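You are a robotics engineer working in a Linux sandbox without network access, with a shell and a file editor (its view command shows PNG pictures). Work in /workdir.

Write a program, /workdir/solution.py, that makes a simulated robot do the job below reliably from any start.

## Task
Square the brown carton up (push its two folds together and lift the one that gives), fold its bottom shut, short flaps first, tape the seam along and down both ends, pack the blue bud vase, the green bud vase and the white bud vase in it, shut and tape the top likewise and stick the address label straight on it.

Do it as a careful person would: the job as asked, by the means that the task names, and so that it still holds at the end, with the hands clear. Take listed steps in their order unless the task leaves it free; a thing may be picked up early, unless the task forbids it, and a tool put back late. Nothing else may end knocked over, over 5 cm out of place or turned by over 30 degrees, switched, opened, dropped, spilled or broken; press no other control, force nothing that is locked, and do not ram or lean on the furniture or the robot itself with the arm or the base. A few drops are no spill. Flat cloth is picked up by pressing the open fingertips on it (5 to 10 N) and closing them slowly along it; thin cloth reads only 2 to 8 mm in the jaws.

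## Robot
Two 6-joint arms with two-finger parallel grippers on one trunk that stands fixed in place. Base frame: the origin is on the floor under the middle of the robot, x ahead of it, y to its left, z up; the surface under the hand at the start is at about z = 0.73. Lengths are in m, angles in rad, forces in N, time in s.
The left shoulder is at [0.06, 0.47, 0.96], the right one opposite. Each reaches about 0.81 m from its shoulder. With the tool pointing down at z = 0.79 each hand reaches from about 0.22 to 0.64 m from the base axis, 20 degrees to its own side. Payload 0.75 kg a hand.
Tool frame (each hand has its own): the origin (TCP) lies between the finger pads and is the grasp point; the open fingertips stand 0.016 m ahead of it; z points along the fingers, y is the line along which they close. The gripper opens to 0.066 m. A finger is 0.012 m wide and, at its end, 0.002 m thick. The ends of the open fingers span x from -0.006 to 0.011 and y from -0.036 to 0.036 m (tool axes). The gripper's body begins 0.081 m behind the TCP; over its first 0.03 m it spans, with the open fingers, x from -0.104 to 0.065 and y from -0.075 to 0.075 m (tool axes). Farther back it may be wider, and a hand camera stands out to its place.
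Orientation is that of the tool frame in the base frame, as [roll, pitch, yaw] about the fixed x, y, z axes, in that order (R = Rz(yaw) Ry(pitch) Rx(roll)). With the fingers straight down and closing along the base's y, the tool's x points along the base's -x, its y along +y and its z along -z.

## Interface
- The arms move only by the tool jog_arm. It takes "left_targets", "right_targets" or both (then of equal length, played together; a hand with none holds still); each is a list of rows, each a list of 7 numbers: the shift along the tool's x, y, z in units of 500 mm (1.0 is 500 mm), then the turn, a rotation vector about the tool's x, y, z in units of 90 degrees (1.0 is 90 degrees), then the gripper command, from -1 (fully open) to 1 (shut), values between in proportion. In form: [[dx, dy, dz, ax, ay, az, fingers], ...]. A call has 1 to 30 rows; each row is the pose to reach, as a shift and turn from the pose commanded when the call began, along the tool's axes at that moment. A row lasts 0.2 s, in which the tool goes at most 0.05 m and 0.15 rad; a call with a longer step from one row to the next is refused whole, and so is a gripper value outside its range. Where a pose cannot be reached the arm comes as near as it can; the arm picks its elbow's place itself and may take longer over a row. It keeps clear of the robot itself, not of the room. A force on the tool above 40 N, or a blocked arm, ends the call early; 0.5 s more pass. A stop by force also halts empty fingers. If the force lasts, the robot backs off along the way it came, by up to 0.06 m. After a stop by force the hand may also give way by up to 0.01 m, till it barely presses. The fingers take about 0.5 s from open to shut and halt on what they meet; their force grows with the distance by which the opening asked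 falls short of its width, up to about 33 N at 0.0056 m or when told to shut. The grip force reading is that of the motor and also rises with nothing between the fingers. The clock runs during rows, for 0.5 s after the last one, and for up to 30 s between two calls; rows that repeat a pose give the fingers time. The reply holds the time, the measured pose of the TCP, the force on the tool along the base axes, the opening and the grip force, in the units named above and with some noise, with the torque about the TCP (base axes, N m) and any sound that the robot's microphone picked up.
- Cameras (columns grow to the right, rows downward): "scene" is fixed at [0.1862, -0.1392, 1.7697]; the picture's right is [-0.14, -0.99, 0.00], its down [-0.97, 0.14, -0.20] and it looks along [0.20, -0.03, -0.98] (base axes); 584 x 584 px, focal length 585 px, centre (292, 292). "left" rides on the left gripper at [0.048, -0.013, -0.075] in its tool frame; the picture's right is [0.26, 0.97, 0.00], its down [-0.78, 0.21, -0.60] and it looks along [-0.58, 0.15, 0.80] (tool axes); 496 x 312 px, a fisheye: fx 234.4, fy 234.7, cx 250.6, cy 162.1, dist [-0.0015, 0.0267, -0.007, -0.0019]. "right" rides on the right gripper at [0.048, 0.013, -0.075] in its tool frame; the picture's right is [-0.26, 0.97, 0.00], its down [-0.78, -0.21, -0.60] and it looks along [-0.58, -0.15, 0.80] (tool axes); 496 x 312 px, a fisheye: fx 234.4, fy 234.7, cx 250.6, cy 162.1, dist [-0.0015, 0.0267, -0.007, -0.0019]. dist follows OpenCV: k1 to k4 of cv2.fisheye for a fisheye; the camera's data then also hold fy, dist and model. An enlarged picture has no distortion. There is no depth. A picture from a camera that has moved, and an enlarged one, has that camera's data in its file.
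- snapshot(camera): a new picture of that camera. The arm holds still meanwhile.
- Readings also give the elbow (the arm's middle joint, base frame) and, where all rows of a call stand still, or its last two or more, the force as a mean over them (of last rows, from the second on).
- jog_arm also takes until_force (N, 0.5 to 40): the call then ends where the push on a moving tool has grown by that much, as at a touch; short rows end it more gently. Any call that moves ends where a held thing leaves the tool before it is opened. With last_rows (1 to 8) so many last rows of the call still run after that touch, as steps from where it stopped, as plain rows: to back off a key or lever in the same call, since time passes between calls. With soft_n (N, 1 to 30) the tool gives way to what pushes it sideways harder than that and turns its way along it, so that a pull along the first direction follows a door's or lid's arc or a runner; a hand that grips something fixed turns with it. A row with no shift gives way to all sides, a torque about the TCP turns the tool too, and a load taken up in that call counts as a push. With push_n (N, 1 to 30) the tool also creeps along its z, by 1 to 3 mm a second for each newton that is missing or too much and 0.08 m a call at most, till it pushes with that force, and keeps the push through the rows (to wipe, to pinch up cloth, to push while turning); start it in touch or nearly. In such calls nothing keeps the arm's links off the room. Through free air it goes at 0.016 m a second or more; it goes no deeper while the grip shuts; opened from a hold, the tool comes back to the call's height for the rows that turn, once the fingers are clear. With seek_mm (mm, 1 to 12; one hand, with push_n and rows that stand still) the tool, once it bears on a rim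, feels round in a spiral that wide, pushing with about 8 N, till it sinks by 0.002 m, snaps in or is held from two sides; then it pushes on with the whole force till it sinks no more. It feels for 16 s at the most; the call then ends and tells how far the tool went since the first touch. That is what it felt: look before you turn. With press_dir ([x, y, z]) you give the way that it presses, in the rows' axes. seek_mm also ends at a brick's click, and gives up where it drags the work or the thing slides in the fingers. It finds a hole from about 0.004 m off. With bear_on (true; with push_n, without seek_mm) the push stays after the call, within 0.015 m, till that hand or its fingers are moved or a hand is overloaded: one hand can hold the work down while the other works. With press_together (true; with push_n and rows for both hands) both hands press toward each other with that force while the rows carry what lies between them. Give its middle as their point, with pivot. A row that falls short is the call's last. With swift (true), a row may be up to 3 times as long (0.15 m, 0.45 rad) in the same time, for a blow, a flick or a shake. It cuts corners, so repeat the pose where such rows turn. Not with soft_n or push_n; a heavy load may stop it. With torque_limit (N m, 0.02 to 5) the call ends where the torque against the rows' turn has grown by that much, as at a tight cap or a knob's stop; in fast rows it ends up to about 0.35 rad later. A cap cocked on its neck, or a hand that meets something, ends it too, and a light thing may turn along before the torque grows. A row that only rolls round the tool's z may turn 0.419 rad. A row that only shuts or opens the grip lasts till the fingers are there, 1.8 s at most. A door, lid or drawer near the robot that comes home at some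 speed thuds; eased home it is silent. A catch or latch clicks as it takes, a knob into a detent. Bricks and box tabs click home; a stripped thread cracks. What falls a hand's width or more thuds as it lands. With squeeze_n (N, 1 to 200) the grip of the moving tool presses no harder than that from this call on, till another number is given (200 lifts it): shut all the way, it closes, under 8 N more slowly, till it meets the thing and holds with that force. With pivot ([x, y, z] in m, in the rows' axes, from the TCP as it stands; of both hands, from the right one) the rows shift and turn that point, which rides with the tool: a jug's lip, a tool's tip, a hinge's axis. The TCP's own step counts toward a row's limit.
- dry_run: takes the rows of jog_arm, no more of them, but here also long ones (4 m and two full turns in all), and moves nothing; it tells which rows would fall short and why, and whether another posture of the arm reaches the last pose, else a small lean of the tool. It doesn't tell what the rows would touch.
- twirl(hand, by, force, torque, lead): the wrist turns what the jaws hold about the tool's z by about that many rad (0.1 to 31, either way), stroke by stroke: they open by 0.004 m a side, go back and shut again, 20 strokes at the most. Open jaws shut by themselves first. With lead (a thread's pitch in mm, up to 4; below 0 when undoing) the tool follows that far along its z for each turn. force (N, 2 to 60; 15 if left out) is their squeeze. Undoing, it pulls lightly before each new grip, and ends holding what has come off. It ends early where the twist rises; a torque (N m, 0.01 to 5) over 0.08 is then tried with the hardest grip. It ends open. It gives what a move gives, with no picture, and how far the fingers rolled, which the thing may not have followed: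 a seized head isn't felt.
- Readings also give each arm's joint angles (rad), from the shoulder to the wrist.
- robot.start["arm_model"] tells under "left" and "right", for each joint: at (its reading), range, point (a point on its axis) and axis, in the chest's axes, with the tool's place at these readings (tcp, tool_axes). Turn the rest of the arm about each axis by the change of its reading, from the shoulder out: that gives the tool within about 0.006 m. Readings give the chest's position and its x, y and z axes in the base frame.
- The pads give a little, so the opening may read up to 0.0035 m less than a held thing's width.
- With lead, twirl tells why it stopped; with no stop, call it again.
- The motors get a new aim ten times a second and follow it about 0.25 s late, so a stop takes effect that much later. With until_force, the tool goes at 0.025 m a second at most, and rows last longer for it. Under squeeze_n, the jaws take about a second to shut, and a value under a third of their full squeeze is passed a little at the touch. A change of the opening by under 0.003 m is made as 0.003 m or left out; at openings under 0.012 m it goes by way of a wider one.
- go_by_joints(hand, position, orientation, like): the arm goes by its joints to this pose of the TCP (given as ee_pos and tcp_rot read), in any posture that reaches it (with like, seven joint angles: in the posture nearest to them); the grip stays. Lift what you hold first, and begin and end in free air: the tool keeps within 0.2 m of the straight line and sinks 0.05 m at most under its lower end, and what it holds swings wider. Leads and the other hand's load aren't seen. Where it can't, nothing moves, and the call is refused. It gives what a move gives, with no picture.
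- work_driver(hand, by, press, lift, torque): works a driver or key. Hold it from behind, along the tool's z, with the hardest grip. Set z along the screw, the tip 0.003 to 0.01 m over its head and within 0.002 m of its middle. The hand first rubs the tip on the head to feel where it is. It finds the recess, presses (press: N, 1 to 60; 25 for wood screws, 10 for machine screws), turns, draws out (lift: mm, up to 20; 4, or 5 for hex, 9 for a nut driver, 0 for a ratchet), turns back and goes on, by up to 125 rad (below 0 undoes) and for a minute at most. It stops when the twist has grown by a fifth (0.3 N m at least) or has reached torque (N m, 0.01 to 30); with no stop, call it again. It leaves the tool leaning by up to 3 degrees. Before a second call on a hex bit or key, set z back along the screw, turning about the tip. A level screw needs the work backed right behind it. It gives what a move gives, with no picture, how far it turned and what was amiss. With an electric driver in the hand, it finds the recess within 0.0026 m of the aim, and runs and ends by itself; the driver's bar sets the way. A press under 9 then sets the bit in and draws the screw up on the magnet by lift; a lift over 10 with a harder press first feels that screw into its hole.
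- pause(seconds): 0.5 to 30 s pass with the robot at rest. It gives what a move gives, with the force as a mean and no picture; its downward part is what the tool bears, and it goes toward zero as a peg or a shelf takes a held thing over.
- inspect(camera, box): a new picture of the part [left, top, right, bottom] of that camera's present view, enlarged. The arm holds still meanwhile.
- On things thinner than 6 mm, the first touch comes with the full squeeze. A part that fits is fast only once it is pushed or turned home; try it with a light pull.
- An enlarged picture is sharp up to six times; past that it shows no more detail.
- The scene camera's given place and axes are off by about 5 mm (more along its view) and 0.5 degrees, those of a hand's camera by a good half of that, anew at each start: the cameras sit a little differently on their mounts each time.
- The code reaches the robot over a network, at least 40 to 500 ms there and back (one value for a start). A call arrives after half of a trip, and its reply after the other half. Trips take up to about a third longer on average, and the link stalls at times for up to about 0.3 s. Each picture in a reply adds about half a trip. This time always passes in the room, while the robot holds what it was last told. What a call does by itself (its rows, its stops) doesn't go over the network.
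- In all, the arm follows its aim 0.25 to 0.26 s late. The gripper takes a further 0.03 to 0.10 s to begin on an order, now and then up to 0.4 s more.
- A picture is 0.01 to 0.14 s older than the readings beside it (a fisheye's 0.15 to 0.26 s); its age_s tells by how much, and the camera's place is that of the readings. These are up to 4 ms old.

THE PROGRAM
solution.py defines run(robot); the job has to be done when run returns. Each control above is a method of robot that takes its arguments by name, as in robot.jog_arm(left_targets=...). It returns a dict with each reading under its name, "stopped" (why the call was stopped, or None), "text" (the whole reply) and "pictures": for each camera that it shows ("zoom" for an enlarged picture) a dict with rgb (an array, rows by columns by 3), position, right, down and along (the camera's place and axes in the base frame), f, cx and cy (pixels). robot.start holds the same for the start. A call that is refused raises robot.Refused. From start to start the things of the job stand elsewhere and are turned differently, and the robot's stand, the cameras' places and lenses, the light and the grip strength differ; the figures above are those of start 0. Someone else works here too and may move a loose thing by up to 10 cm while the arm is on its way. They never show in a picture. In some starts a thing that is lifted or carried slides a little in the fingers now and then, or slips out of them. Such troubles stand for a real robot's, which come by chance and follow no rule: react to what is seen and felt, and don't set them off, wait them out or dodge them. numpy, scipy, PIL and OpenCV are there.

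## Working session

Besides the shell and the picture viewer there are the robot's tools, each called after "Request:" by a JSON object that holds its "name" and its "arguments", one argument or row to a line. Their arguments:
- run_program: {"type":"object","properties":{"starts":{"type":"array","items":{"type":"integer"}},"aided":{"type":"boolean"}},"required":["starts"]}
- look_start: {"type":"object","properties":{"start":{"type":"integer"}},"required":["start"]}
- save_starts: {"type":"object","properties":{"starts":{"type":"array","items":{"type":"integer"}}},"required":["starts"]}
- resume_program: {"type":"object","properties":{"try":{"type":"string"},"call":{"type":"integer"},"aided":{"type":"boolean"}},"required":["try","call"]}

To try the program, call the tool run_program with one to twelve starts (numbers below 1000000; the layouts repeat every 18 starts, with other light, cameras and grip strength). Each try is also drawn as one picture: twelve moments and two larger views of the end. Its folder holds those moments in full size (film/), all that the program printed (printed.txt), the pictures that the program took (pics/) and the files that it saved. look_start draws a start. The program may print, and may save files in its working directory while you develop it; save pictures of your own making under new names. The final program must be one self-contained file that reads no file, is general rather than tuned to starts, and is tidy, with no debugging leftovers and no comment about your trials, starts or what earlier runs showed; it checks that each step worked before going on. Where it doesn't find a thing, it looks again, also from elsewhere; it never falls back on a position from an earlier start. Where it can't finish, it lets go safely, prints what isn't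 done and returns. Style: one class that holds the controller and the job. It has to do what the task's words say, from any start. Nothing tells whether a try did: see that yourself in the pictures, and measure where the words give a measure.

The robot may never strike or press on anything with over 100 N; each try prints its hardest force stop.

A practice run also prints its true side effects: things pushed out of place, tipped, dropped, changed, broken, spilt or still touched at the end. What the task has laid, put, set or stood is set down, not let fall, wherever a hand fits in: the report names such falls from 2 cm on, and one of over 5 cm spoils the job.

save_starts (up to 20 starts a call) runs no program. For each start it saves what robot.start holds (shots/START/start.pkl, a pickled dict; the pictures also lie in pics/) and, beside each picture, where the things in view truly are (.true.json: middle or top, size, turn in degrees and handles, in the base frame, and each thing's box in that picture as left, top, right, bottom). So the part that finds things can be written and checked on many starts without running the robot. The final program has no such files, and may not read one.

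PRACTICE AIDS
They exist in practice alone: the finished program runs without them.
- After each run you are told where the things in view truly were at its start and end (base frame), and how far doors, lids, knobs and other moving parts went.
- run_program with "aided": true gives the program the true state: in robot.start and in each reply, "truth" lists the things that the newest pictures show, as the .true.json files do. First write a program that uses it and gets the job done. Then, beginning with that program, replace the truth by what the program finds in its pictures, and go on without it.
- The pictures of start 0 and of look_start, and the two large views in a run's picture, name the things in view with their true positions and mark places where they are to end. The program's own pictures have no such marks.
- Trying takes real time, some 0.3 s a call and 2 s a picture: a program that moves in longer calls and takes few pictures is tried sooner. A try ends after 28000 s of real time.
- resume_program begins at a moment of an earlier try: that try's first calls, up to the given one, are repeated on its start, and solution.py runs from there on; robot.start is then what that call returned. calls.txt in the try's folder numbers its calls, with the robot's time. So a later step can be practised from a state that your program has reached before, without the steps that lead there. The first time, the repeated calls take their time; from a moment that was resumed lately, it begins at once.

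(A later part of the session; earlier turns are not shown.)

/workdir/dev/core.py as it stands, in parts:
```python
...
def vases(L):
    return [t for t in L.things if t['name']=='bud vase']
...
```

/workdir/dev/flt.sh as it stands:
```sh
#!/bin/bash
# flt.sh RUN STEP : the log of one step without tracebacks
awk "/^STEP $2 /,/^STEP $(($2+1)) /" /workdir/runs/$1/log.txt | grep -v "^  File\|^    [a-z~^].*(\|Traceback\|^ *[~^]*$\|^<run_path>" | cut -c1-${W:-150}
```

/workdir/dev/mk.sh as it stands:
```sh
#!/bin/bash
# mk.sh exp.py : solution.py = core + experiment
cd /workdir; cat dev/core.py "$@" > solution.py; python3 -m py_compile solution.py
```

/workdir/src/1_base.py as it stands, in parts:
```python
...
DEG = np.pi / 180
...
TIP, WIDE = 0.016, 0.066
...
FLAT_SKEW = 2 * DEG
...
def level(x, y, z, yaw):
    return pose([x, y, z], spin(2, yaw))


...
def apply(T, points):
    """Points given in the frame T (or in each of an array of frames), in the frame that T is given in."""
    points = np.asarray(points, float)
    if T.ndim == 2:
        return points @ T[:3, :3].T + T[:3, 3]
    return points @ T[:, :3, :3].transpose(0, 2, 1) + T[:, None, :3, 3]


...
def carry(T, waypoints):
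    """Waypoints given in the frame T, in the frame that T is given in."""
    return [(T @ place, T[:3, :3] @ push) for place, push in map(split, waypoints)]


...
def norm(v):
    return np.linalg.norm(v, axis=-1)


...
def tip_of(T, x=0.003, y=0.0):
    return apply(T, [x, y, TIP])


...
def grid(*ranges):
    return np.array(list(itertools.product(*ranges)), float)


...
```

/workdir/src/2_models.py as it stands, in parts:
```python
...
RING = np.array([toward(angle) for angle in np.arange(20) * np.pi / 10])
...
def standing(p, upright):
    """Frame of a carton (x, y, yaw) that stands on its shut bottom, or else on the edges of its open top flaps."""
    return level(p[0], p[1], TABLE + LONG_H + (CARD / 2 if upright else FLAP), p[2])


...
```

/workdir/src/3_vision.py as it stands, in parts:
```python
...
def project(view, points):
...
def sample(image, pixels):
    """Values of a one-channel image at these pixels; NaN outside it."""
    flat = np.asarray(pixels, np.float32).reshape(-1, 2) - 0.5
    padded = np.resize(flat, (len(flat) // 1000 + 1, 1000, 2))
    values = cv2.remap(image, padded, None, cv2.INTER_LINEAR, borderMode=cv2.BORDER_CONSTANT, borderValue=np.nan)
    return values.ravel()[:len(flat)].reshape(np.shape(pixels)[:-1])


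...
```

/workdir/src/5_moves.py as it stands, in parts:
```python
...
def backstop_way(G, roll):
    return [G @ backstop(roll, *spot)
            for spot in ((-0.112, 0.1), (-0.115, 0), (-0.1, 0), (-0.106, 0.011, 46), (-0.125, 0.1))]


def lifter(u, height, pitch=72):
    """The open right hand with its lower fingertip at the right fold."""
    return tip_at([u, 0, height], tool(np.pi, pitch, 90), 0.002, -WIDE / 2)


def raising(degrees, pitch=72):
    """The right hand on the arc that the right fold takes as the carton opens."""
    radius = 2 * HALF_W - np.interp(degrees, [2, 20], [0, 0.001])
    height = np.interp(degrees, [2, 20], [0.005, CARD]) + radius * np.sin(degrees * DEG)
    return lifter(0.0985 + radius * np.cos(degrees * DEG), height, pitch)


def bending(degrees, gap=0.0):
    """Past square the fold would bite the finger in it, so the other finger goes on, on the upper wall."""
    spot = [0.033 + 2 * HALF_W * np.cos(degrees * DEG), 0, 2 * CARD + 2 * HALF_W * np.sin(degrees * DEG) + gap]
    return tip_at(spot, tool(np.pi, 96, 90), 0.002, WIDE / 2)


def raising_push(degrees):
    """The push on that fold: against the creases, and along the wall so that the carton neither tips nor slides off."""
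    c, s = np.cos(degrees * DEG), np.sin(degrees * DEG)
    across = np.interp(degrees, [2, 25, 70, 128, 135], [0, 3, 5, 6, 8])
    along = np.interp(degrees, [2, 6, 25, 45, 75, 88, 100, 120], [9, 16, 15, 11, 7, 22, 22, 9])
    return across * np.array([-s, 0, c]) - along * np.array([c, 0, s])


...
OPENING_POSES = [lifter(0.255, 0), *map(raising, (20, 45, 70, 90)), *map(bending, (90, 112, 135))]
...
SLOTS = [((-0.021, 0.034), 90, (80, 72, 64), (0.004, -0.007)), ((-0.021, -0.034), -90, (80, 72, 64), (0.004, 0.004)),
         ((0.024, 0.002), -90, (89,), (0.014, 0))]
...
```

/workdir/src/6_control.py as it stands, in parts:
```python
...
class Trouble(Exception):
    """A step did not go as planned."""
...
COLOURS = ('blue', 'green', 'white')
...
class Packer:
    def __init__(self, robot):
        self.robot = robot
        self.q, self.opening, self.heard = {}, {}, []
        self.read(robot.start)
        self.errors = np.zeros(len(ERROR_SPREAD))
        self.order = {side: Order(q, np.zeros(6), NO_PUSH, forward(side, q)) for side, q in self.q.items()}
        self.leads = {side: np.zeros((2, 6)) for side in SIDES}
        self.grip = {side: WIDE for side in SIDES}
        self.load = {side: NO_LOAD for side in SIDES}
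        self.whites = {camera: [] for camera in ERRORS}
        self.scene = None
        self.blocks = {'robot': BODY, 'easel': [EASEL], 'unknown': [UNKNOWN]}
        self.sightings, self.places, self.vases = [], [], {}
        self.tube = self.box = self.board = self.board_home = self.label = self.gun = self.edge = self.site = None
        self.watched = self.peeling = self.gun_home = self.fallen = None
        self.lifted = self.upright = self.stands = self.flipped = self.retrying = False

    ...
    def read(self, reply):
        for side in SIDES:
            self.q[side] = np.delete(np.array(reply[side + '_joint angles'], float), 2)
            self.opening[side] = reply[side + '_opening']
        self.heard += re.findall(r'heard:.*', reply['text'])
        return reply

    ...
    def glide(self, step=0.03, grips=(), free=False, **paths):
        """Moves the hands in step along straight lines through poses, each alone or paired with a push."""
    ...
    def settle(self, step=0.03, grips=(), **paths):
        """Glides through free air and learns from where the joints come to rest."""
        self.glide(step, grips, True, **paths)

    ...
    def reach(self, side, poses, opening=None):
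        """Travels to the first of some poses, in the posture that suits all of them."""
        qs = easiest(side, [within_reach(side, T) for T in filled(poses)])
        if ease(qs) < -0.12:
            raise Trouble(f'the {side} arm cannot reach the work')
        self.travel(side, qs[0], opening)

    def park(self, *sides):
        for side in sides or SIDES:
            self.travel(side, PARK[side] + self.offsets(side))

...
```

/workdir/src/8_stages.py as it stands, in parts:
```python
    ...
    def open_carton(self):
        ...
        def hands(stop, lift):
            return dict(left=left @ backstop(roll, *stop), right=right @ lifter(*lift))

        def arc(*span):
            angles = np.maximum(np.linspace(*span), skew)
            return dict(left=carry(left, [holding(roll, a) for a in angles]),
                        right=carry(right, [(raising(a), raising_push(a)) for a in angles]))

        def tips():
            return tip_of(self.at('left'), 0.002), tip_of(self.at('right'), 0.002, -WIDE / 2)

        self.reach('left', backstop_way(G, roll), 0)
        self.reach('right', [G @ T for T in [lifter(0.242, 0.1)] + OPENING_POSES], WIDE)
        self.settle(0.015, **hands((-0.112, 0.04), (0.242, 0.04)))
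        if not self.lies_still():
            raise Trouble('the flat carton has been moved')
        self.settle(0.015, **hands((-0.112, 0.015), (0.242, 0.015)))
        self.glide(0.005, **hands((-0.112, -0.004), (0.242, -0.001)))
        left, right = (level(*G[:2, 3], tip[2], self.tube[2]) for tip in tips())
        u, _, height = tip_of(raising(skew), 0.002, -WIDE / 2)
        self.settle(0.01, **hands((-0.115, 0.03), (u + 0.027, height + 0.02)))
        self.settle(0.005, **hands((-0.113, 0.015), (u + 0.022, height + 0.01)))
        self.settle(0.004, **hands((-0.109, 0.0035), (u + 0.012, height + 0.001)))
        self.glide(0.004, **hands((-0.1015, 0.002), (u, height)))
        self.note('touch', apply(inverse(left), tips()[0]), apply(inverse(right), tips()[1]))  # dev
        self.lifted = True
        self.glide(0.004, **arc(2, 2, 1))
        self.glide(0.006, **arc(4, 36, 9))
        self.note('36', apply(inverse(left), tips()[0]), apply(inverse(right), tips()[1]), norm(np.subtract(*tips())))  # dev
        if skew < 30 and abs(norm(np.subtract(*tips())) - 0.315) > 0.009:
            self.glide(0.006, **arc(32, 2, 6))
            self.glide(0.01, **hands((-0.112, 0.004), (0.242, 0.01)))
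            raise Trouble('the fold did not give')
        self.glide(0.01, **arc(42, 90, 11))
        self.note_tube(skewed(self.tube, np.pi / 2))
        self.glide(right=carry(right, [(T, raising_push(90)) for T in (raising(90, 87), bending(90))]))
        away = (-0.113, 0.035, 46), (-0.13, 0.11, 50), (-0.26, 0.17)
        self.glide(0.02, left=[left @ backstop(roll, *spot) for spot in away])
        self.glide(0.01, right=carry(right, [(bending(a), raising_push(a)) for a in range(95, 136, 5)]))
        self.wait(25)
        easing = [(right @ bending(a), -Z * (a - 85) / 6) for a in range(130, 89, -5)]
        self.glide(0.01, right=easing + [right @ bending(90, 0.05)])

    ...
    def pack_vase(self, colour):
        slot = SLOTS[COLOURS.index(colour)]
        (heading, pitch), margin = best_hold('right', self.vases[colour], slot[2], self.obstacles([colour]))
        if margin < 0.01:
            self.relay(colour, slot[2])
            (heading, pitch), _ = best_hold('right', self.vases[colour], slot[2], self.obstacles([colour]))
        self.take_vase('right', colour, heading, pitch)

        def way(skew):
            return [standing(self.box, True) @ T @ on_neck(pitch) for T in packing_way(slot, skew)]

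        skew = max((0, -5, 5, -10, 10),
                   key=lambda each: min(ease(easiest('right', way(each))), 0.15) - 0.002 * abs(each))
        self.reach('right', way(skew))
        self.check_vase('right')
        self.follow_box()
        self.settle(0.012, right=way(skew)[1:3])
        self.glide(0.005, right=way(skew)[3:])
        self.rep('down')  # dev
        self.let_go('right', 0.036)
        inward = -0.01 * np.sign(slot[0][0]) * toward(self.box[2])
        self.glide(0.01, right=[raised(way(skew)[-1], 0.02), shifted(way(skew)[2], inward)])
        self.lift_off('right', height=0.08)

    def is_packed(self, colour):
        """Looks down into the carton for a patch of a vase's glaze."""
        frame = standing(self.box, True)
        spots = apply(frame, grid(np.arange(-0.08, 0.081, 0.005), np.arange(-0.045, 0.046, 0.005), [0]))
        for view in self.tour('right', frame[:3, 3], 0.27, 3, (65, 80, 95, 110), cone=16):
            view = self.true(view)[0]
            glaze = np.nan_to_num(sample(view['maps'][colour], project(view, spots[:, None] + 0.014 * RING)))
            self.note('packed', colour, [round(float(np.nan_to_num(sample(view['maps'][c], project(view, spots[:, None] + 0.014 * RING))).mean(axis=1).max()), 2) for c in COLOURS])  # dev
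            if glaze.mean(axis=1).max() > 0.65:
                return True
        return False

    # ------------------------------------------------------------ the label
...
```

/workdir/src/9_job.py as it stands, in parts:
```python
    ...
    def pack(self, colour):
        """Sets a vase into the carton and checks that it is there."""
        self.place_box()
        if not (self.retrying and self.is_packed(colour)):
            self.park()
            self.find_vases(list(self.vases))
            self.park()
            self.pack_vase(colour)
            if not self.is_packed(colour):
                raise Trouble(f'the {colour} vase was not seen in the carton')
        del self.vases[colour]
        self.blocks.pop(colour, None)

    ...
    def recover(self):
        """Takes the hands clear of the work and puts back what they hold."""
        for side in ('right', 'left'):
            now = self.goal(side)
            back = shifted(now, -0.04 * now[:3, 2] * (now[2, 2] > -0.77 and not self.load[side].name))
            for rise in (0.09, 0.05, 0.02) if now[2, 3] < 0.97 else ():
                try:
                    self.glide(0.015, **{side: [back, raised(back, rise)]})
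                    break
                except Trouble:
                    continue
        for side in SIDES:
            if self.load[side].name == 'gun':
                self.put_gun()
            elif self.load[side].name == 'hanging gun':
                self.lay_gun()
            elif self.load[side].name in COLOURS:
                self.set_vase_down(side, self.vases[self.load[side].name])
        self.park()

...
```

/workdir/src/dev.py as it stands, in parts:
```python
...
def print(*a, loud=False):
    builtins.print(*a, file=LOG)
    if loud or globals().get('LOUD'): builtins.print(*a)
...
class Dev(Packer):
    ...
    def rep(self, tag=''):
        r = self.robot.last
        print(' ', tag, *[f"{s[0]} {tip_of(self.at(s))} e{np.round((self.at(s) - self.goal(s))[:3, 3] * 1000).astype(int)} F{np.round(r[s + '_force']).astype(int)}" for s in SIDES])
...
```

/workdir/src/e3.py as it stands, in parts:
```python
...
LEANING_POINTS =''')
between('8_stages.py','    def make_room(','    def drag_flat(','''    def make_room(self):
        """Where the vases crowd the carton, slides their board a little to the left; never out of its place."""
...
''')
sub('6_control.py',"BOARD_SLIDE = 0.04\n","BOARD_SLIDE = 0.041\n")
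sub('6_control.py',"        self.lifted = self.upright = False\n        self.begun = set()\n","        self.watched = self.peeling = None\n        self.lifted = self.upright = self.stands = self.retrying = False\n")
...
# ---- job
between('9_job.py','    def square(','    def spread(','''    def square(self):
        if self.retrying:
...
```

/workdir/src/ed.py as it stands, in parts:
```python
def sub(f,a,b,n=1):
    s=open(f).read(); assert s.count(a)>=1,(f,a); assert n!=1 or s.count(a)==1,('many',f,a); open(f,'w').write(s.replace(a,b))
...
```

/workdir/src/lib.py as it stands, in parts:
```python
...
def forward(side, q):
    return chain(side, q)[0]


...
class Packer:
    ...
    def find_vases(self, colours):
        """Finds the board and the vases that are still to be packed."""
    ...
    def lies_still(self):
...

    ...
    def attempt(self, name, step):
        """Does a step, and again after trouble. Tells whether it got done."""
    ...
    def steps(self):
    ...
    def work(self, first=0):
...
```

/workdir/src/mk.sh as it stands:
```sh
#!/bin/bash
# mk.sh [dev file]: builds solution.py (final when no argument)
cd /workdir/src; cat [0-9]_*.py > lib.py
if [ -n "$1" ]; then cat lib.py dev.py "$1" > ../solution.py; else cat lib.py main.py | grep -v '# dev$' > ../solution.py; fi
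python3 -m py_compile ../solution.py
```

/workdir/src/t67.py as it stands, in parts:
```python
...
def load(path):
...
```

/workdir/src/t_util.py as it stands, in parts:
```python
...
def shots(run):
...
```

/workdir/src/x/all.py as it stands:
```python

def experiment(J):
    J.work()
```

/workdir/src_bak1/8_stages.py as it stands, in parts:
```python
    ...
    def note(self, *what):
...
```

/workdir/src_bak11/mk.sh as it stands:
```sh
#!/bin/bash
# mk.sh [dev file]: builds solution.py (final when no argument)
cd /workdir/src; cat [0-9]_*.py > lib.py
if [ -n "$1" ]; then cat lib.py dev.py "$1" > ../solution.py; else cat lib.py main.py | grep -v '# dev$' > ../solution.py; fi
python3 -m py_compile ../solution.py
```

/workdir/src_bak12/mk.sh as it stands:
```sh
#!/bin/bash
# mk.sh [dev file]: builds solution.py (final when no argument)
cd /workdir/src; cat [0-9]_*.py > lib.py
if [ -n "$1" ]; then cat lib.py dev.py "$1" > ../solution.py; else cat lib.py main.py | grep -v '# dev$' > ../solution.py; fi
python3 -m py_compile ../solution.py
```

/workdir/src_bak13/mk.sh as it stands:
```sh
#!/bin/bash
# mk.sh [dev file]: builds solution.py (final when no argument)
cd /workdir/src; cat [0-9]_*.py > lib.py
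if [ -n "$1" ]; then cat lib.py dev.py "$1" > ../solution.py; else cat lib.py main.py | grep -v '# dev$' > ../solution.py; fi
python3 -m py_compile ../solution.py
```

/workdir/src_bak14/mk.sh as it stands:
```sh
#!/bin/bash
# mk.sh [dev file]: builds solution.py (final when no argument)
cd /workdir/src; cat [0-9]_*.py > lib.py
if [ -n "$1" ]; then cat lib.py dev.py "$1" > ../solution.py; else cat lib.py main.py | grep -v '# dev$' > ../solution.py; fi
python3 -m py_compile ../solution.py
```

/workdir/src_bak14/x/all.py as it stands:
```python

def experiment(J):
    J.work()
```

```bash
cd /workdir/src; python3 - <<'EOF'
from ed import *
sub('8_stages.py', """        self.reach('left', backstop_way(G, roll), 0)
        self.reach('right', [G @ T for T in [lifter(0.242, 0.1)] + OPENING_POSES], WIDE)
        self.settle(0.015, **hands((-0.112, 0.04), (0.242, 0.04)))
        if not self.lies_still():
            raise Trouble('the flat carton has been moved')
        self.settle(0.015, **hands((-0.112, 0.015), (0.242, 0.015)))
        self.glide(0.005, **hands((-0.112, -0.004), (0.242, -0.001)))
        left, right = (level(*G[:2, 3], tip[2], self.tube[2]) for tip in tips())
        u, _, height = tip_of(raising(skew), 0.002, -WIDE / 2)
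""", """        u, _, height = tip_of(raising(skew), 0.002, -WIDE / 2)
        self.reach('left', backstop_way(G, roll), 0)
        self.reach('right', [G @ T for T in [lifter(u + 0.013, max(height + 0.06, 0.1))] + OPENING_POSES], WIDE)
        self.settle(0.015, **hands((-0.112, 0.04), (u + 0.013, height + 0.03)))
        if not self.lies_still():
            raise Trouble('the flat carton has been moved')
        if skew < 8 or self.floors is None:
            self.settle(0.015, **hands((-0.112, 0.015), (0.242, 0.015)))
            self.glide(0.005, **hands((-0.112, -0.004), (0.242, -0.001)))
            self.floors = [tip[2] for tip in tips()]
        left, right = (level(*G[:2, 3], floor, self.tube[2]) for floor in self.floors)
""")
sub('8_stages.py', """        self.glide(right=carry(right, [(T, raising_push(90)) for T in (raising(90, 87), bending(90))]))
""", """        self.rep('90')  # dev
        self.glide(right=carry(right, [(T, raising_push(90)) for T in (raising(90, 87), bending(90))]))
        self.rep('over')  # dev
""")
sub('8_stages.py', """        self.glide(0.01, right=carry(right, [(bending(a), raising_push(a)) for a in range(95, 136, 5)]))
""", """        self.rep('alone')  # dev
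        self.glide(0.01, right=carry(right, [(bending(a), raising_push(a)) for a in range(95, 136, 5)]))
        self.rep('bent')  # dev
""")
sub('6_control.py', "        self.watched = self.peeling = self.gun_home = self.fallen = None\n",
 "        self.watched = self.floors = self.peeling = self.gun_home = self.fallen = None\n")
sub('6_control.py', "        self.sightings, self.places, self.vases = [], [], {}\n",
 "        self.sightings, self.places, self.vases, self.slots = [], [], {}, list(SLOTS)\n")
sub('8_stages.py', "        slot = SLOTS[COLOURS.index(colour)]\n", "        slot = self.slots[0]\n")
sub('8_stages.py', '''    def is_packed(self, colour):
        """Looks down into the carton for a patch of a vase's glaze."""
        frame = standing(self.box, True)
        spots = apply(frame, grid(np.arange(-0.08, 0.081, 0.005), np.arange(-0.045, 0.046, 0.005), [0]))
''', '''    def packed_at(self, colour):
        """Looks down into the carton for a patch of a vase's glaze. Gives its place there, or None."""
        frame = standing(self.box, True)
        places = grid(np.arange(-0.08, 0.081, 0.005), np.arange(-0.045, 0.046, 0.005), [0])
        spots = apply(frame, places)
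''')
sub('8_stages.py', """            glaze = np.nan_to_num(sample(view['maps'][colour], project(view, spots[:, None] + 0.014 * RING)))
""", """            glaze = np.nan_to_num(sample(view['maps'][colour], project(view, spots[:, None] + 0.014 * RING))).mean(1)
""")
sub('8_stages.py', """            if glaze.mean(axis=1).max() > 0.65:
                return True
        return False
""", """            if glaze.max() > 0.65:
                self.note('at', places[glaze > glaze.max() - 0.1, :2].mean(axis=0))  # dev
                return places[glaze > glaze.max() - 0.1, :2].mean(axis=0)
        return None
""")
sub('9_job.py', """        if not (self.retrying and self.is_packed(colour)):
            self.park()
            self.find_vases(list(self.vases))
            self.park()
            self.pack_vase(colour)
            if not self.is_packed(colour):
                raise Trouble(f'the {colour} vase was not seen in the carton')
        del self.vases[colour]
""", """        place = self.packed_at(colour) if self.retrying else None
        if place is None:
            self.park()
            self.find_vases(list(self.vases))
            self.park()
            self.pack_vase(colour)
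            if self.packed_at(colour) is None:
                raise Trouble(f'the {colour} vase was not seen in the carton')
            place = self.slots[0][0]
        self.slots.remove(min(self.slots, key=lambda slot: norm(np.subtract(slot[0], place))))
        del self.vases[colour]
""")
sub('9_job.py', """            for rise in (0.09, 0.05, 0.02) if now[2, 3] < 0.97 else ():
""", """            over = self.stands and norm(now[:2, 3] - self.box[:2]) < 0.08
            rises = [0.995 - now[2, 3]] * over + [0.09, 0.05, 0.02]
            for rise in rises if now[2, 3] < 0.97 else ():
""")
EOF
grep -n "is_packed" *.py x/*.py | grep -v "^lib\|^t[0-9]" ; grep -n "MARK" ../runs/150_start4064/log.txt | head -4; grep -n "MARK" ../runs/150_start4068/log.txt; python3 -c "
exec(open('1_base.py').read()); exec(open('2_models.py').read()); exec(open('3_vision.py').read()); exec(open('4_calibration.py').read()); exec(open('5_moves.py').read())
print(FLAT_SKEW/DEG, tip_of(raising(FLAT_SKEW/DEG),0.002,-WIDE/2), tip_of(raising(41),0.002,-WIDE/2),tip_of(raising(86),0.002,-WIDE/2))"
```

```text
e3.py:180:''','''    def is_packed(self, colour):
e3.py:419:        if not (self.retrying and self.is_packed(colour)):
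e3.py:424:            if not self.is_packed(colour):
1:MARK m0 call 1 t 1.2
6:MARK m1 call 73 t 114.4
91:MARK m2 call 346 t 698.4
100:MARK m3 call 373 t 742.2
1:MARK m0 call 1 t 1.1
6:MARK m1 call 70 t 80.9
21:MARK m2 call 165 t 257.6
30:MARK m3 call 198 t 299.2
38:MARK m4 call 239 t 351.1
49:MARK m5 call 297 t 468.5
165:MARK m6 call 557 t 841.9
177:MARK m7 call 628 t 943.1
185:MARK m8 call 669 t 995.1
225:MARK m9 call 765 t 1110.5
271:MARK m10 call 883 t 1245.7
2.0 [0.22842081 0.         0.00953693] [0.19585754 0.         0.08813161] [0.10749859 0.         0.13218576]
```

```bash
cd /workdir/src; cat > x/r2.py <<'EOF'

STATE='150_start4064/m1'
def experiment(J):
    k=J.count; J.count-=1
    name,step=J.steps()[k]
    print('done',J.attempt(name,step),loud=True)
EOF
./mk.sh x/r2.py
```

```text
(no output)
```

Request:
{"name": "resume_program", "arguments": {
  "try": "150_start4064",
  "call": 73
}}

```text
start 4064: the program ran to its end; ended at 333 s after 95 calls; force stops 0; side effects: none; picture: runs/151_start4064/film.png
truly, at the start (base frame, m): brown carton middle [0.483, -0.207, 0.732], turned -85.0 degrees; bud vase middle [0.329, 0.086, 0.777], turned 81.0 degrees; brown carton inside top [0.441, -0.211, 0.798], turned -85.0 degrees; bud vase middle [0.323, -0.01, 0.777], turned 81.0 degrees; bud vase middle [0.408, 0.031, 0.777], turned 81.0 degrees; address label middle [0.535, 0.09, 0.805], turned -59.0 degrees; vase board middle [0.365, 0.032, 0.736], turned -99.0 degrees; brown carton left bottom flap middle [0.403, -0.179, 0.738], turned to 0.0 degrees (shut 90.0, open 0.0); brown carton front bottom flap middle [0.402, -0.214, 0.732], turned to 0.0 degrees (shut 90.0, open 0.0); label feeder middle [0.562, 0.107, 0.767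], turned -59.0 degrees; brown carton back bottom flap middle [0.413, -0.343, 0.74], turned to 0.0 degrees (shut 90.0, open 0.0); brown carton left wall middle [0.48, -0.172, 0.738], turned to 2.0 degrees (shut 90.0, open 0.0); brown carton back wall middle [0.494, -0.337, 0.74], turned to 178.0 degrees (shut 90.0, open 0.0); brown carton left top flap middle [0.557, -0.166, 0.738], turned to 0.0 degrees (shut 90.0, open 0.0); brown carton front top flap middle [0.564, -0.2, 0.732], turned to 0.0 degrees (shut 90.0, open 0.0); brown carton back top flap middle [0.575, -0.33, 0.74], turned to 0.0 degrees (shut 90.0, open 0.0)
truly, at the end (base frame, m): brown carton middle [0.401, -0.202, 0.732], turned -61.0 degrees; bud vase middle [0.335, 0.124, 0.777], turned 82.0 degrees; brown carton inside top [0.365, -0.223, 0.798], turned -61.0 degrees; bud vase middle [0.329, 0.028, 0.777], turned 82.0 degrees; bud vase middle [0.414, 0.069, 0.777], turned 81.0 degrees; address label middle [0.535, 0.09, 0.805], turned -59.0 degrees; brown carton back bottom flap middle [0.328, -0.238, 0.865], turned to 0.0 degrees (shut 90.0, open 0.0); brown carton left bottom flap middle [0.283, -0.15, 0.799], turned to -0.0 degrees (shut 90.0, open 0.0); brown carton back wall middle [0.399, -0.199, 0.865], turned to 88.2 degrees (shut 90.0, open 0.0); brown carton left wall middle [0.35, -0.112, 0.799], turned to 91.8 degrees (shut 90.0, open 0.0); brown carton right bottom flap middle [0.383, -0.327, 0.799], turned to 0.0 degrees (shut 90.0, open 0.0); brown carton front bottom flap middle [0.331, -0.242, 0.732], turned to 0.3 degrees (shut 90.0, open 0.0); brown carton back top flap middle [0.47, -0.159, 0.865], turned to 0.0 degrees (shut 90.0, open 0.0); brown carton right wall middle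 [0.45, -0.289, 0.799], turned to 91.8 degrees (shut 90.0, open 0.0); brown carton left top flap middle [0.418, -0.074, 0.799], turned to -0.0 degrees (shut 90.0, open 0.0); vase board middle [0.371, 0.071, 0.736], turned -99.0 degrees
truly, parts that move: brown carton left bottom flap turns from 90 (shut) to 0 (open) degrees: 0 at the start, 0 to 0 on the way, -0 at the end; brown carton front bottom flap turns from 90 (shut) to 0 (open) degrees: 0 at the start, 0 to 0.3 on the way, 0.3 at the end; brown carton back bottom flap turns from 90 (shut) to 0 (open) degrees: 0 at the start, 0 to 0 on the way, 0 at the end; brown carton left wall turns from 90 (shut) to 0 (open) degrees: 2 at the start, 2 to 135 on the way, 91.8 at the end; brown carton back wall turns from 90 (shut) to 0 (open) degrees: 178 at the start, 45 to 178 on the way, 88.2 at the end; brown carton left top flap turns from 90 (shut) to 0 (open) degrees: 0 at the start, 0 to 0 on the way, -0 at the end; brown carton front top flap turns from 90 (shut) to 0 (open) degrees: 0 at the start, 0 to 0.1 on the way, 0.1 at the end; brown carton back top flap turns from 90 (shut) to 0 (open) degrees: 0 at the start, 0 to 0 on the way, 0 at the end
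done True
end 331.6 calls 168 real 123 step 1 MB 200
```

```bash
cd /workdir; W=190 dev/flt.sh 151_start4064 1 | grep -v "things\|watch" | head -30; cd src; python3 - <<'EOF'
import pickle, numpy as np
exec(open('lib.py').read())
np.set_printoptions(precision=3,suppress=True,linewidth=200)
for run in ('150_start4064','151_start4064'):
    d=pickle.load(open(f'/workdir/runs/{run}/shots.pkl','rb'))
    log=[l for l in d['log'] if l[0]=='right' and l[1]=='jog']
    print(run)
    k=0
    for s,how,q,order,F,tag,m in log:
        if norm(order[2])>5 and k<9 and tip_of(forward(s,order[0]))[2]>0.78:
            k+=1
            print(np.round(1000*(tip_of(forward(s,q))-tip_of(forward(s,order[0])))), tip_of(forward(s,q)), order[2], F[:3], q)
EOF
```

```text
STEP 1 squaring the carton
   room -0.0055099770943422225 (0, 58, 0) -0.0004986143970378693
   slid [0.004 0.029] 0.15055338574794033
   slid [0.006 0.039] 0.34331131616149085
   margin -1.0 -0.0004986143970378693
   lies [-0.2   -0.031  0.007] 0.9946236559139785
   dragged [ 488.979 -271.257  -85.415] [ 436. -252.  -60.] [-0.945  1.599  0.79 ]
   margin -0.002803388956059194 -0.0004986143970378693
   lies [-0.014  0.027 -0.027] 1.0
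   touch [-0.102 -0.001  0.001] [0.228 0.001 0.01 ]
   36 [-0.102 -0.002  0.001] [ 0.199 -0.001  0.084] 0.3124506088334233
  90 l [ 0.346 -0.105  0.737] e[-3 -1 -5] F[  2 -12 -13] r [ 0.431 -0.248  0.875] e[-4  5  1] F[11  2 12]
  over l [ 0.346 -0.104  0.737] e[-3  0 -4] F[  2  -8 -12] r [ 0.425 -0.243  0.87 ] e[-9  8 -2] F[ 0 -2  7]
  alone l [0.269 0.028 0.901] e[ 0 -1  0] F[  5 -11  -5] r [ 0.426 -0.243  0.87 ] e[-9  8 -2] F[ 1 -1  6]
  bent l [0.268 0.029 0.9  ] e[-2  0  0] F[  4 -10  -4] r [ 0.387 -0.18   0.833] e[ 0 -7 -1] F[ -6 -11  14]
   tube [ 0.401 -0.198] [-60.981  92.232] 0.8227272727272728
 [332] after:  
done True
end 331.6 calls 168 real 123 step 1 MB 200
150_start4064
[-2.  2.  6.] [ 0.488 -0.343  0.824] [-6.29  10.693 -4.701] [19.3 -9.5  2. ] [ 0.169  0.565  1.532  0.279  1.176 -0.56 ]
[-4.  6.  3.] [ 0.434 -0.249  0.873] [ -2.71    4.607 -22.   ] [16.3  5.  16.3] [ 0.401  0.4    1.627  0.298  1.168 -0.342]
[-11.   9.  -4.] [ 0.43  -0.243  0.868] [ -2.71    4.607 -22.   ] [-3.4 -3.5  1.9] [ 0.609  0.387  1.642 -0.129  1.121  0.049]
[ -3.  -5. -11.] [ 0.391 -0.176  0.823] [  0.359  -0.609 -12.021] [-7.2 -7.   3.6] [ 0.791  0.506  1.616 -0.154  1.066  0.26 ]
[-9.  3. -4.] [ 0.473 -0.335  0.813] [-6.027 10.844 -4.701] [21.  -7.9 -4.3] [ 0.19   0.565  1.578  0.288  1.155 -0.534]
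[2. 6. 4.] [ 0.39  -0.337  0.821] [ 1.87  12.264 -4.701] [-3.7 -8.5 -3. ] [ 0.218  0.202  2.164  0.426  0.7   -0.042]
[-1.  0.  0.] [ 0.405 -0.24   0.871] [  0.806   5.284 -22.   ] [-5.7 -8.6 20.1] [0.471 0.216 1.927 0.297 0.834 0.346]
[-1.  8. -2.] [ 0.409 -0.23   0.869] [  0.806   5.284 -22.   ] [-7.  -8.8 16.6] [ 0.646  0.372  1.663 -0.103  1.145  0.768]
[-1. -3. -2.] [ 0.422 -0.15   0.831] [ -0.107  -0.699 -12.021] [-13.5 -15.   12.8] [ 0.768  0.642  1.339 -0.112  1.246  0.878]
151_start4064
[-3.  3.  5.] [ 0.485 -0.343  0.822] [-6.351 10.657 -4.701] [19.6 -8.9  3.4] [ 0.169  0.565  1.538  0.279  1.178 -0.574]
[-4.  5.  1.] [ 0.432 -0.251  0.871] [ -2.736   4.591 -22.   ] [10.9  2.  12.3] [ 0.398  0.401  1.635  0.298  1.169 -0.354]
[-10.   9.  -3.] [ 0.429 -0.244  0.869] [ -2.736   4.591 -22.   ] [-0.4 -1.5  7.1] [ 0.604  0.377  1.656 -0.124  1.11   0.049]
[-0. -7. -1.] [ 0.391 -0.18   0.832] [  0.362  -0.607 -12.021] [ -6.5 -11.4  14.5] [ 0.787  0.478  1.63  -0.161  1.072  0.248]
```

```bash
cd /workdir/src; cat > x/r2.py <<'EOF'

STATE='150_start4064/m1'
def experiment(J):
    global bending
    k=J.count; J.count-=1
    name,step=J.steps()[k]
    true_bending=bending
    def spoiled(degrees, gap=0.0):
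        return true_bending(degrees, gap+0.035*(degrees>94 and not J.retrying))
    bending=spoiled
    print('done',J.attempt(name,step),loud=True)
EOF
./mk.sh x/r2.py
```

```text
(no output)
```

Request:
{"name": "resume_program", "arguments": {
  "try": "150_start4064",
  "call": 73
}}

```text
start 4064: the program ran to its end; ended at 476 s after 158 calls; force stops 0; side effects: none; picture: runs/152_start4064/film.png
truly, at the start (base frame, m): brown carton middle [0.483, -0.207, 0.732], turned -85.0 degrees; bud vase middle [0.329, 0.086, 0.777], turned 81.0 degrees; brown carton inside top [0.441, -0.211, 0.798], turned -85.0 degrees; bud vase middle [0.323, -0.01, 0.777], turned 81.0 degrees; bud vase middle [0.408, 0.031, 0.777], turned 81.0 degrees; address label middle [0.535, 0.09, 0.805], turned -59.0 degrees; vase board middle [0.365, 0.032, 0.736], turned -99.0 degrees; brown carton left bottom flap middle [0.403, -0.179, 0.738], turned to 0.0 degrees (shut 90.0, open 0.0); brown carton front bottom flap middle [0.402, -0.214, 0.732], turned to 0.0 degrees (shut 90.0, open 0.0); label feeder middle [0.562, 0.107, 0.767], turned -59.0 degrees; brown carton back bottom flap middle [0.413, -0.343, 0.74], turned to 0.0 degrees (shut 90.0, open 0.0); brown carton left wall middle [0.48, -0.172, 0.738], turned to 2.0 degrees (shut 90.0, open 0.0); brown carton back wall middle [0.494, -0.337, 0.74], turned to 178.0 degrees (shut 90.0, open 0.0); brown carton left top flap middle [0.557, -0.166, 0.738], turned to 0.0 degrees (shut 90.0, open 0.0); brown carton front top flap middle [0.564, -0.2, 0.732], turned to 0.0 degrees (shut 90.0, open 0.0); brown carton back top flap middle [0.575, -0.33, 0.74], turned to 0.0 degrees (shut 90.0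, open 0.0)
truly, at the end (base frame, m): brown carton middle [0.395, -0.193, 0.732], turned -61.0 degrees; bud vase middle [0.336, 0.125, 0.777], turned 82.0 degrees; brown carton inside top [0.359, -0.213, 0.798], turned -61.0 degrees; bud vase middle [0.33, 0.029, 0.777], turned 81.0 degrees; bud vase middle [0.415, 0.069, 0.777], turned 81.0 degrees; address label middle [0.535, 0.09, 0.805], turned -59.0 degrees; brown carton back bottom flap middle [0.322, -0.227, 0.865], turned to 0.0 degrees (shut 90.0, open 0.0); brown carton left bottom flap middle [0.277, -0.139, 0.799], turned to -0.0 degrees (shut 90.0, open 0.0); brown carton back wall middle [0.393, -0.188, 0.865], turned to 87.8 degrees (shut 90.0, open 0.0); brown carton right bottom flap middle [0.375, -0.317, 0.799], turned to 0.0 degrees (shut 90.0, open 0.0); brown carton left wall middle [0.345, -0.101, 0.799], turned to 92.2 degrees (shut 90.0, open 0.0); brown carton front bottom flap middle [0.324, -0.232, 0.732], turned to 0.2 degrees (shut 90.0, open 0.0); brown carton back top flap middle [0.464, -0.149, 0.865], turned to 0.0 degrees (shut 90.0, open 0.0); brown carton right wall middle [0.443, -0.28, 0.799], turned to 92.2 degrees (shut 90.0, open 0.0); brown carton left top flap middle [0.413, -0.064, 0.799], turned to -0.0 degrees (shut 90.0, open 0.0); vase board middle [0.372, 0.071, 0.736], turned -99.0 degrees
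truly, parts that move: brown carton left bottom flap turns from 90 (shut) to 0 (open) degrees: 0 at the start, 0 to 0 on the way, -0 at the end; brown carton front bottom flap turns from 90 (shut) to 0 (open) degrees: 0 at the start, 0 to 0.2 on the way, 0.2 at the end; brown carton back bottom flap turns from 90 (shut) to 0 (open) degrees: 0 at the start, 0 to 0 on the way, 0 at the end; brown carton left wall turns from 90 (shut) to 0 (open) degrees: 2 at the start, 2 to 135 on the way, 92.2 at the end; brown carton back wall turns from 90 (shut) to 0 (open) degrees: 178 at the start, 45 to 178 on the way, 87.8 at the end; brown carton left top flap turns from 90 (shut) to 0 (open) degrees: 0 at the start, 0 to 0 on the way, -0 at the end; brown carton front top flap turns from 90 (shut) to 0 (open) degrees: 0 at the start, 0 to 0.2 on the way, 0.2 at the end; brown carton back top flap turns from 90 (shut) to 0 (open) degrees: 0 at the start, 0 to 0 on the way, 0 at the end
TROUBLE 1 call 170 <run_path>.Trouble: the carton is not square
done True
end 474.3 calls 231 real 202 step 1 MB 204
```

```bash
cd /workdir; W=170 dev/flt.sh 152_start4064 1 | grep -v "things\|watch" | sed -n 9,50p
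```

```text
   lies [-0.033  0.023 -0.038] 1.0
   touch [-0.101 -0.001  0.003] [0.228 0.001 0.01 ]
   36 [-0.102 -0.001  0.001] [ 0.198 -0.     0.086] 0.3125348094508533
  90 l [ 0.352 -0.1    0.737] e[-2  0 -5] F[  2 -12 -12] r [ 0.433 -0.244  0.875] e[-6  6  0] F[16  4 14]
  over l [ 0.352 -0.1    0.739] e[-2  0 -4] F[  0  -7 -10] r [ 0.429 -0.241  0.869] e[-9  8 -3] F[ 0 -3  8]
  alone l [0.278 0.034 0.901] e[ 1  0 -1] F[  5 -11  -4] r [ 0.429 -0.24   0.87 ] e[-9  9 -3] F[-1 -3  4]
  bent l [0.276 0.035 0.901] e[ 0  2 -1] F[ 2 -8 -4] r [ 0.389 -0.171  0.859] e[ -3  -2 -10] F[-1 -1  4]
   tube [ 0.417 -0.224] [-60.445  48.472] 0.8490990990990991
Trouble with squaring the carton: the carton is not square.
TROUBLE 1 call 170 <run_path>.Trouble: the carton is not square
   l [0.167 0.256 0.985] e[-2  3 -1] F[ 1 -4 -2] r [ 0.165 -0.248  0.985] e[0 1 0] F[ 0  1 -8]
 [338] trouble:  
   tube [ 0.417 -0.224] [-60.429  48.822] 0.7478991596638656
   margin -0.002398677949493977 -0.0004986143970378693
   lies [-0.215 -0.641  0.005] 0.9507042253521126
   touch [-0.103 -0.002  0.002] [0.184 0.001 0.102]
   36 [-0.101 -0.001  0.002] [0.175 0.001 0.108] 0.29631254473198987
  90 l [ 0.343 -0.095  0.739] e[-2  0 -3] F[  1 -11 -10] r [ 0.423 -0.24   0.874] e[-5  5  0] F[16  6 13]
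  over l [ 0.343 -0.095  0.741] e[-1  0 -2] F[  2  -9 -11] r [ 0.418 -0.238  0.869] e[-9  7 -3] F[-2 -4  9]
  alone l [0.268 0.04  0.901] e[ 0  0 -1] F[  5 -10  -4] r [ 0.418 -0.238  0.87 ] e[-9  7 -3] F[-4 -5  5]
  bent l [0.267 0.041 0.901] e[-1  1 -1] F[ 4 -9 -3] r [ 0.381 -0.172  0.832] e[ 0 -7 -2] F[-10 -14  14]
   tube [ 0.395 -0.189] [-61.451  92.307] 0.856418918918919
 [474] after:  
done True
end 474.3 calls 231 real 202 step 1 MB 204
```

```bash
cd /workdir/src; cat > x/r3.py <<'EOF'

STATE='150_start4068/m8'
def experiment(J):
    k=J.count; J.count-=1
    J.work(k)
EOF
./mk.sh x/r3.py; W=170 ../dev/flt.sh 150_start4068 8 | grep -v "things\|watch" | head -40
```

```text
STEP 8 packing the blue vase
   box [ 0.401 -0.196] [141.964  90.985  -0.816 -11.136   1.13  -10.029] [] 0.8719646799116998
   vase blue [-1.6  2.2  0. ]
   vase blue [-1.   0.2  0. ]
   neck 0.0197
   seat [ 3.392 -0.225  0.027] 0.0197
   >> 706 ['heard: thud', 'stopped in row 19 (right hand): the held thing left the tool; the commanded pose is now the measured one']
Trouble with packing the blue vase: the right hand has lost its hold.
TROUBLE 8 call 709 <run_path>.Trouble: the right hand has lost its hold
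ution.py", line 1392, in ferry
   l [0.167 0.25  0.985] e[-2  3  0] F[ 0 -2 -1] r [ 0.401 -0.16   0.977] e[-1  1 -2] F[-3 -4  0]
 [1039] trouble:  
   box [ 0.4   -0.196] [141.762  91.875   0.387 -10.986   0.66   -9.943] [0.85, 0.49, 0.49, 0.08, 0.12] 0.888283378746594
   packed blue [0.78, 0.0, 0.19]
 [1109] after:  
MARK m9 call 765 t 1110.5
STEP 9 packing the green vase
```

```bash
cd /workdir/src; grep -n "is_packed\|packed" mock.py; ./mk.sh x/all.py; sed -i 's/is_packed/packed_at/' mock.py; grep -n "packed_at" mock.py
```

```text
(no output)
```

```bash
cd /workdir/src; cat mock.py | head -90; time OMP_NUM_THREADS=1 OPENBLAS_NUM_THREADS=1 python3 mock.py 0:4 2>&1 | tail -8
```

```text
"""Kinematic mock: ideal physics and perception, checks of reach and clearance."""
import sys,pickle,time,traceback,collections,os
import numpy as np
import lib
from lib import *
np.set_printoptions(precision=3,suppress=True,linewidth=200)
L=pickle.load(open('/workdir/src/layouts.pkl','rb'))
PAT={'blue':(0.0475,0.043),'green':(-0.0485,0.0355),'white':(0.005,-0.043)}
def outline_pts(solids): 
    P=np.vstack(solids); return np.vstack([P]+[(P+np.roll(P,k,0))/2 for k in(1,2,4)])
def layout(seed):
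    r=np.random.default_rng(seed)
    if seed<18:
        l=L[seed]; return dict(flat=l['flat'].copy(),board=l['board'].copy(),label=l['label'].copy(),gun=l['gun'].copy(),vases={c:f.copy() for c,f in l['vases'].items()})
    while True:
        l=L[r.integers(18)]; sh=np.array([r.uniform(-.02,.02),r.uniform(-.025,.025),0])
        j=lambda p,a:p+sh+np.array([r.uniform(-.02,.02),r.uniform(-.02,.02),r.uniform(-a,a)*DEG])
        flat,board,label,gun=j(l['flat'],15),j(l['board'],180),j(l['label'],10),j(l['gun'],10)
        F=apply(level(*flat[:2],TABLE,flat[2]),FLAT_POINTS); B=apply(board_blocks(board)[0][0],grid(np.linspace(-.095,.095,7),np.linspace(-.085,.085,7),[0]))
        if spare(F,board_blocks(board)+feeder_blocks(label)+gun_blocks(gun))<0.015 or spare(B,feeder_blocks(label))<0.008: continue
        if not(0.32<board[0]<0.43 and -0.03<board[1]<0.2 and 0.36<flat[0]<0.51 and -128*DEG<flat[2]<-44*DEG and 0.47<label[0]<0.61 and -22*DEG<label[2]<33*DEG and -20*DEG<gun[2]<25*DEG and .5<gun[0]<.66 and -.74<gun[1]<-.43): continue
        return dict(flat=flat,board=board,label=label,gun=gun,vases={c:apply(level(*board[:2],BOARD_TOP,board[2]),[*p,0]) for c,p in PAT.items()})
class Refused(Exception): pass
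class Robot:
    Refused=Refused; last=collections.defaultdict(int)
    def __init__(s):
        s.start={'text':''}
        for side,p in(('left',[.345,.08,.981]),('right',[.409,-.291,.981])):
            s.start[side+'_joint angles']=np.insert(postures(side,pose(p,tool(0,90)))[0],2,0); s.start[side+'_opening']=WIDE
class Mock(Packer):
    def __init__(s,seed):
        super().__init__(Robot()); s.W=layout(seed); s.r=np.random.default_rng(seed+1000); s.worst={}; s.notes=[]; s.tag=''; s.troubles=[]; s.rows=0
        s.E=s.r.normal(size=30)*ERROR_SPREAD*0.8
    def jit(s,mm,deg): return np.r_[s.r.uniform(-mm,mm,2)/1000,s.r.uniform(-deg,deg)*DEG]
    def where(s): return '/'.join(f.name for f in traceback.extract_stack() if f.filename.endswith('lib.py') and f.name not in('work','attempt','glide','settle','play','swing','ferry','both','<lambda>'))[-60:]
    def low(s,key,v):
        if v<s.worst.get(key,(9,))[0]: s.worst[key]=(float(v),s.where())
    def check(s,ways,jog):
        n=max(map(len,ways.values())); Q={side:(np.array(ways[side]) if side in ways else np.tile(s.order[side].aim,(n,1))) for side in SIDES}
        T={side:Q[side]+s.offsets(side) for side in SIDES}
        s.low('arms',arm_gap(T['left'],T['right']).min())
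        for side in ways:
            q=Q[side]; s.low('limit',min((q-JOINT_LOW).min(),(JOINT_HIGH-q).min()))
            if jog and n>1: s.low('wrist',np.abs(q[:,4]).min()); s.low('elbow',q[:,2].min()-ELBOW_BEND)
            P=np.vstack([hand_points(side,s.grip[side]),s.load[side].points])
            s.low('body',room(side,q,BODY,hand_points(side,s.grip[side])).min()+0.016); s.low('easel',room(side,T[side],[EASEL],hand_points(side,s.grip[side])).min())
            w=s.where()
            for name,blocks in s.blocks.items():
                if name in('robot','easel','unknown'): continue
                if name=='carton' and(jog and not w.endswith('travel')): continue
                if name=='gun' and('_gun' in w and side=='right'): continue
                if name=='feeder' and 'take_label' in w: continue
                if (name=='board' or name in COLOURS) and w.endswith('make_room') or name=='board' and 'vase' in w: continue
                if name in COLOURS and name in s.tag and 'vase' in w: continue
                s.low('vase' if name in COLOURS else name,room(side,T[side],blocks,P).min())
    def play(s,orders,grips=(),**o):
        s.grip.update(grips); s.check({side:[x.aim for x in w] for side,w in orders.items()},True); s.rows+=len(next(iter(orders.values())))
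        for side,w in orders.items():
            s.order[side]=w[-1]; s.q[side]=w[-1].aim.copy(); s.opening[side]=max(s.grip[side],0.021 if s.load[side].name else 0.003)
        s.heard.append('rip')
    def send_by_joints(s,side,order):
        a=s.order[side].aim; s.check({side:np.linspace(a,order.aim,3+int(np.abs(order.aim-a).max()/0.08))},False)
        s.order[side]=order; s.q[side]=order.aim.copy(); return {'stopped':None,'text':''}
    def wait(s,t): pass
    def learn(s,*a): pass
    def note(s,*a): s.notes.append(a)
    def rep(s,*a): pass
    def legs(s,v,*a): return v
    def snapshot(s,c): return {'camera':c,'maps':collections.defaultdict(int)}
    def zoom(s,*a): return {'camera':'scene'}
    def true(s,*v): return list(v)
    def find_flat(s,*a): return s.W['flat'].copy(),{'camera':'scene'}
    def lies_still(s): return True
    def seam_is_taped(s): s.park(); return True
    def measure_grasp(s,*a): pass
    def tape_shows(s,v,p): return np.ones(len(p),bool)
    def note_tube(s,t):
        super().note_tube(t)
        if 'drag_flat' in s.where() and 'measure' not in s.where(): s.W['flat']=np.array(t[:3])+s.jit(5,2.5)
    def find_vases(s,colours):
        if s.where().endswith('make_room'):
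            way=toward(s.board[2]+[n for n in s.notes if n[0]=='room'][-1][2][0]*np.pi/2)*(0.040-norm(s.board[:2]-s.board_home))
            s.W['board']=s.W['board']+way; s.W['vases']={c:f+way for c,f in s.W['vases'].items()}
        super().find_vases(colours)
    def note_vase(s,c,f): super().note_vase(c,f); s.W['vases'][c]=f
    def fit_box(s,views,guess,*a):
        p=np.array(guess); p[:3]+=s.jit(4,1.5) if len(views)>1 else s.jit(1,.3); return p,0.9
    def attempt(s,name,step): s.tag=name; return super().attempt(name,step)
    def recover(s): s.troubles.append((s.tag,str(sys.exc_info()[1]),'/'.join(f.name for f in traceback.extract_tb(sys.exc_info()[2]))[-70:])); raise StopIteration
M=None
n 4 failed 0 time 15 {'wall': [0.169, 0.181, 0.232], 'arms': [-0.026, -0.026, -0.025], 'limit': [0.11, 0.121, 0.148], 'wrist': [0.191, 0.193, 0.207], 'elbow': [0.318, 0.365, 0.476], 'body': [0.034, 0.036, 0.04], 'easel': [0.054, 0.056, 0.059], 'vase': [0.011, 0.012, 0.015], 'feeder': [0.029, 0.029, 0.03], 'gun': [0.015, 0.015, 0.023], 'board': [0.004, 0.004, 0.006], 'carton': [0.004, 0.004, 0.006]}
real	0m31.489s
user	1m0.598s
sys	0m0.508s
```

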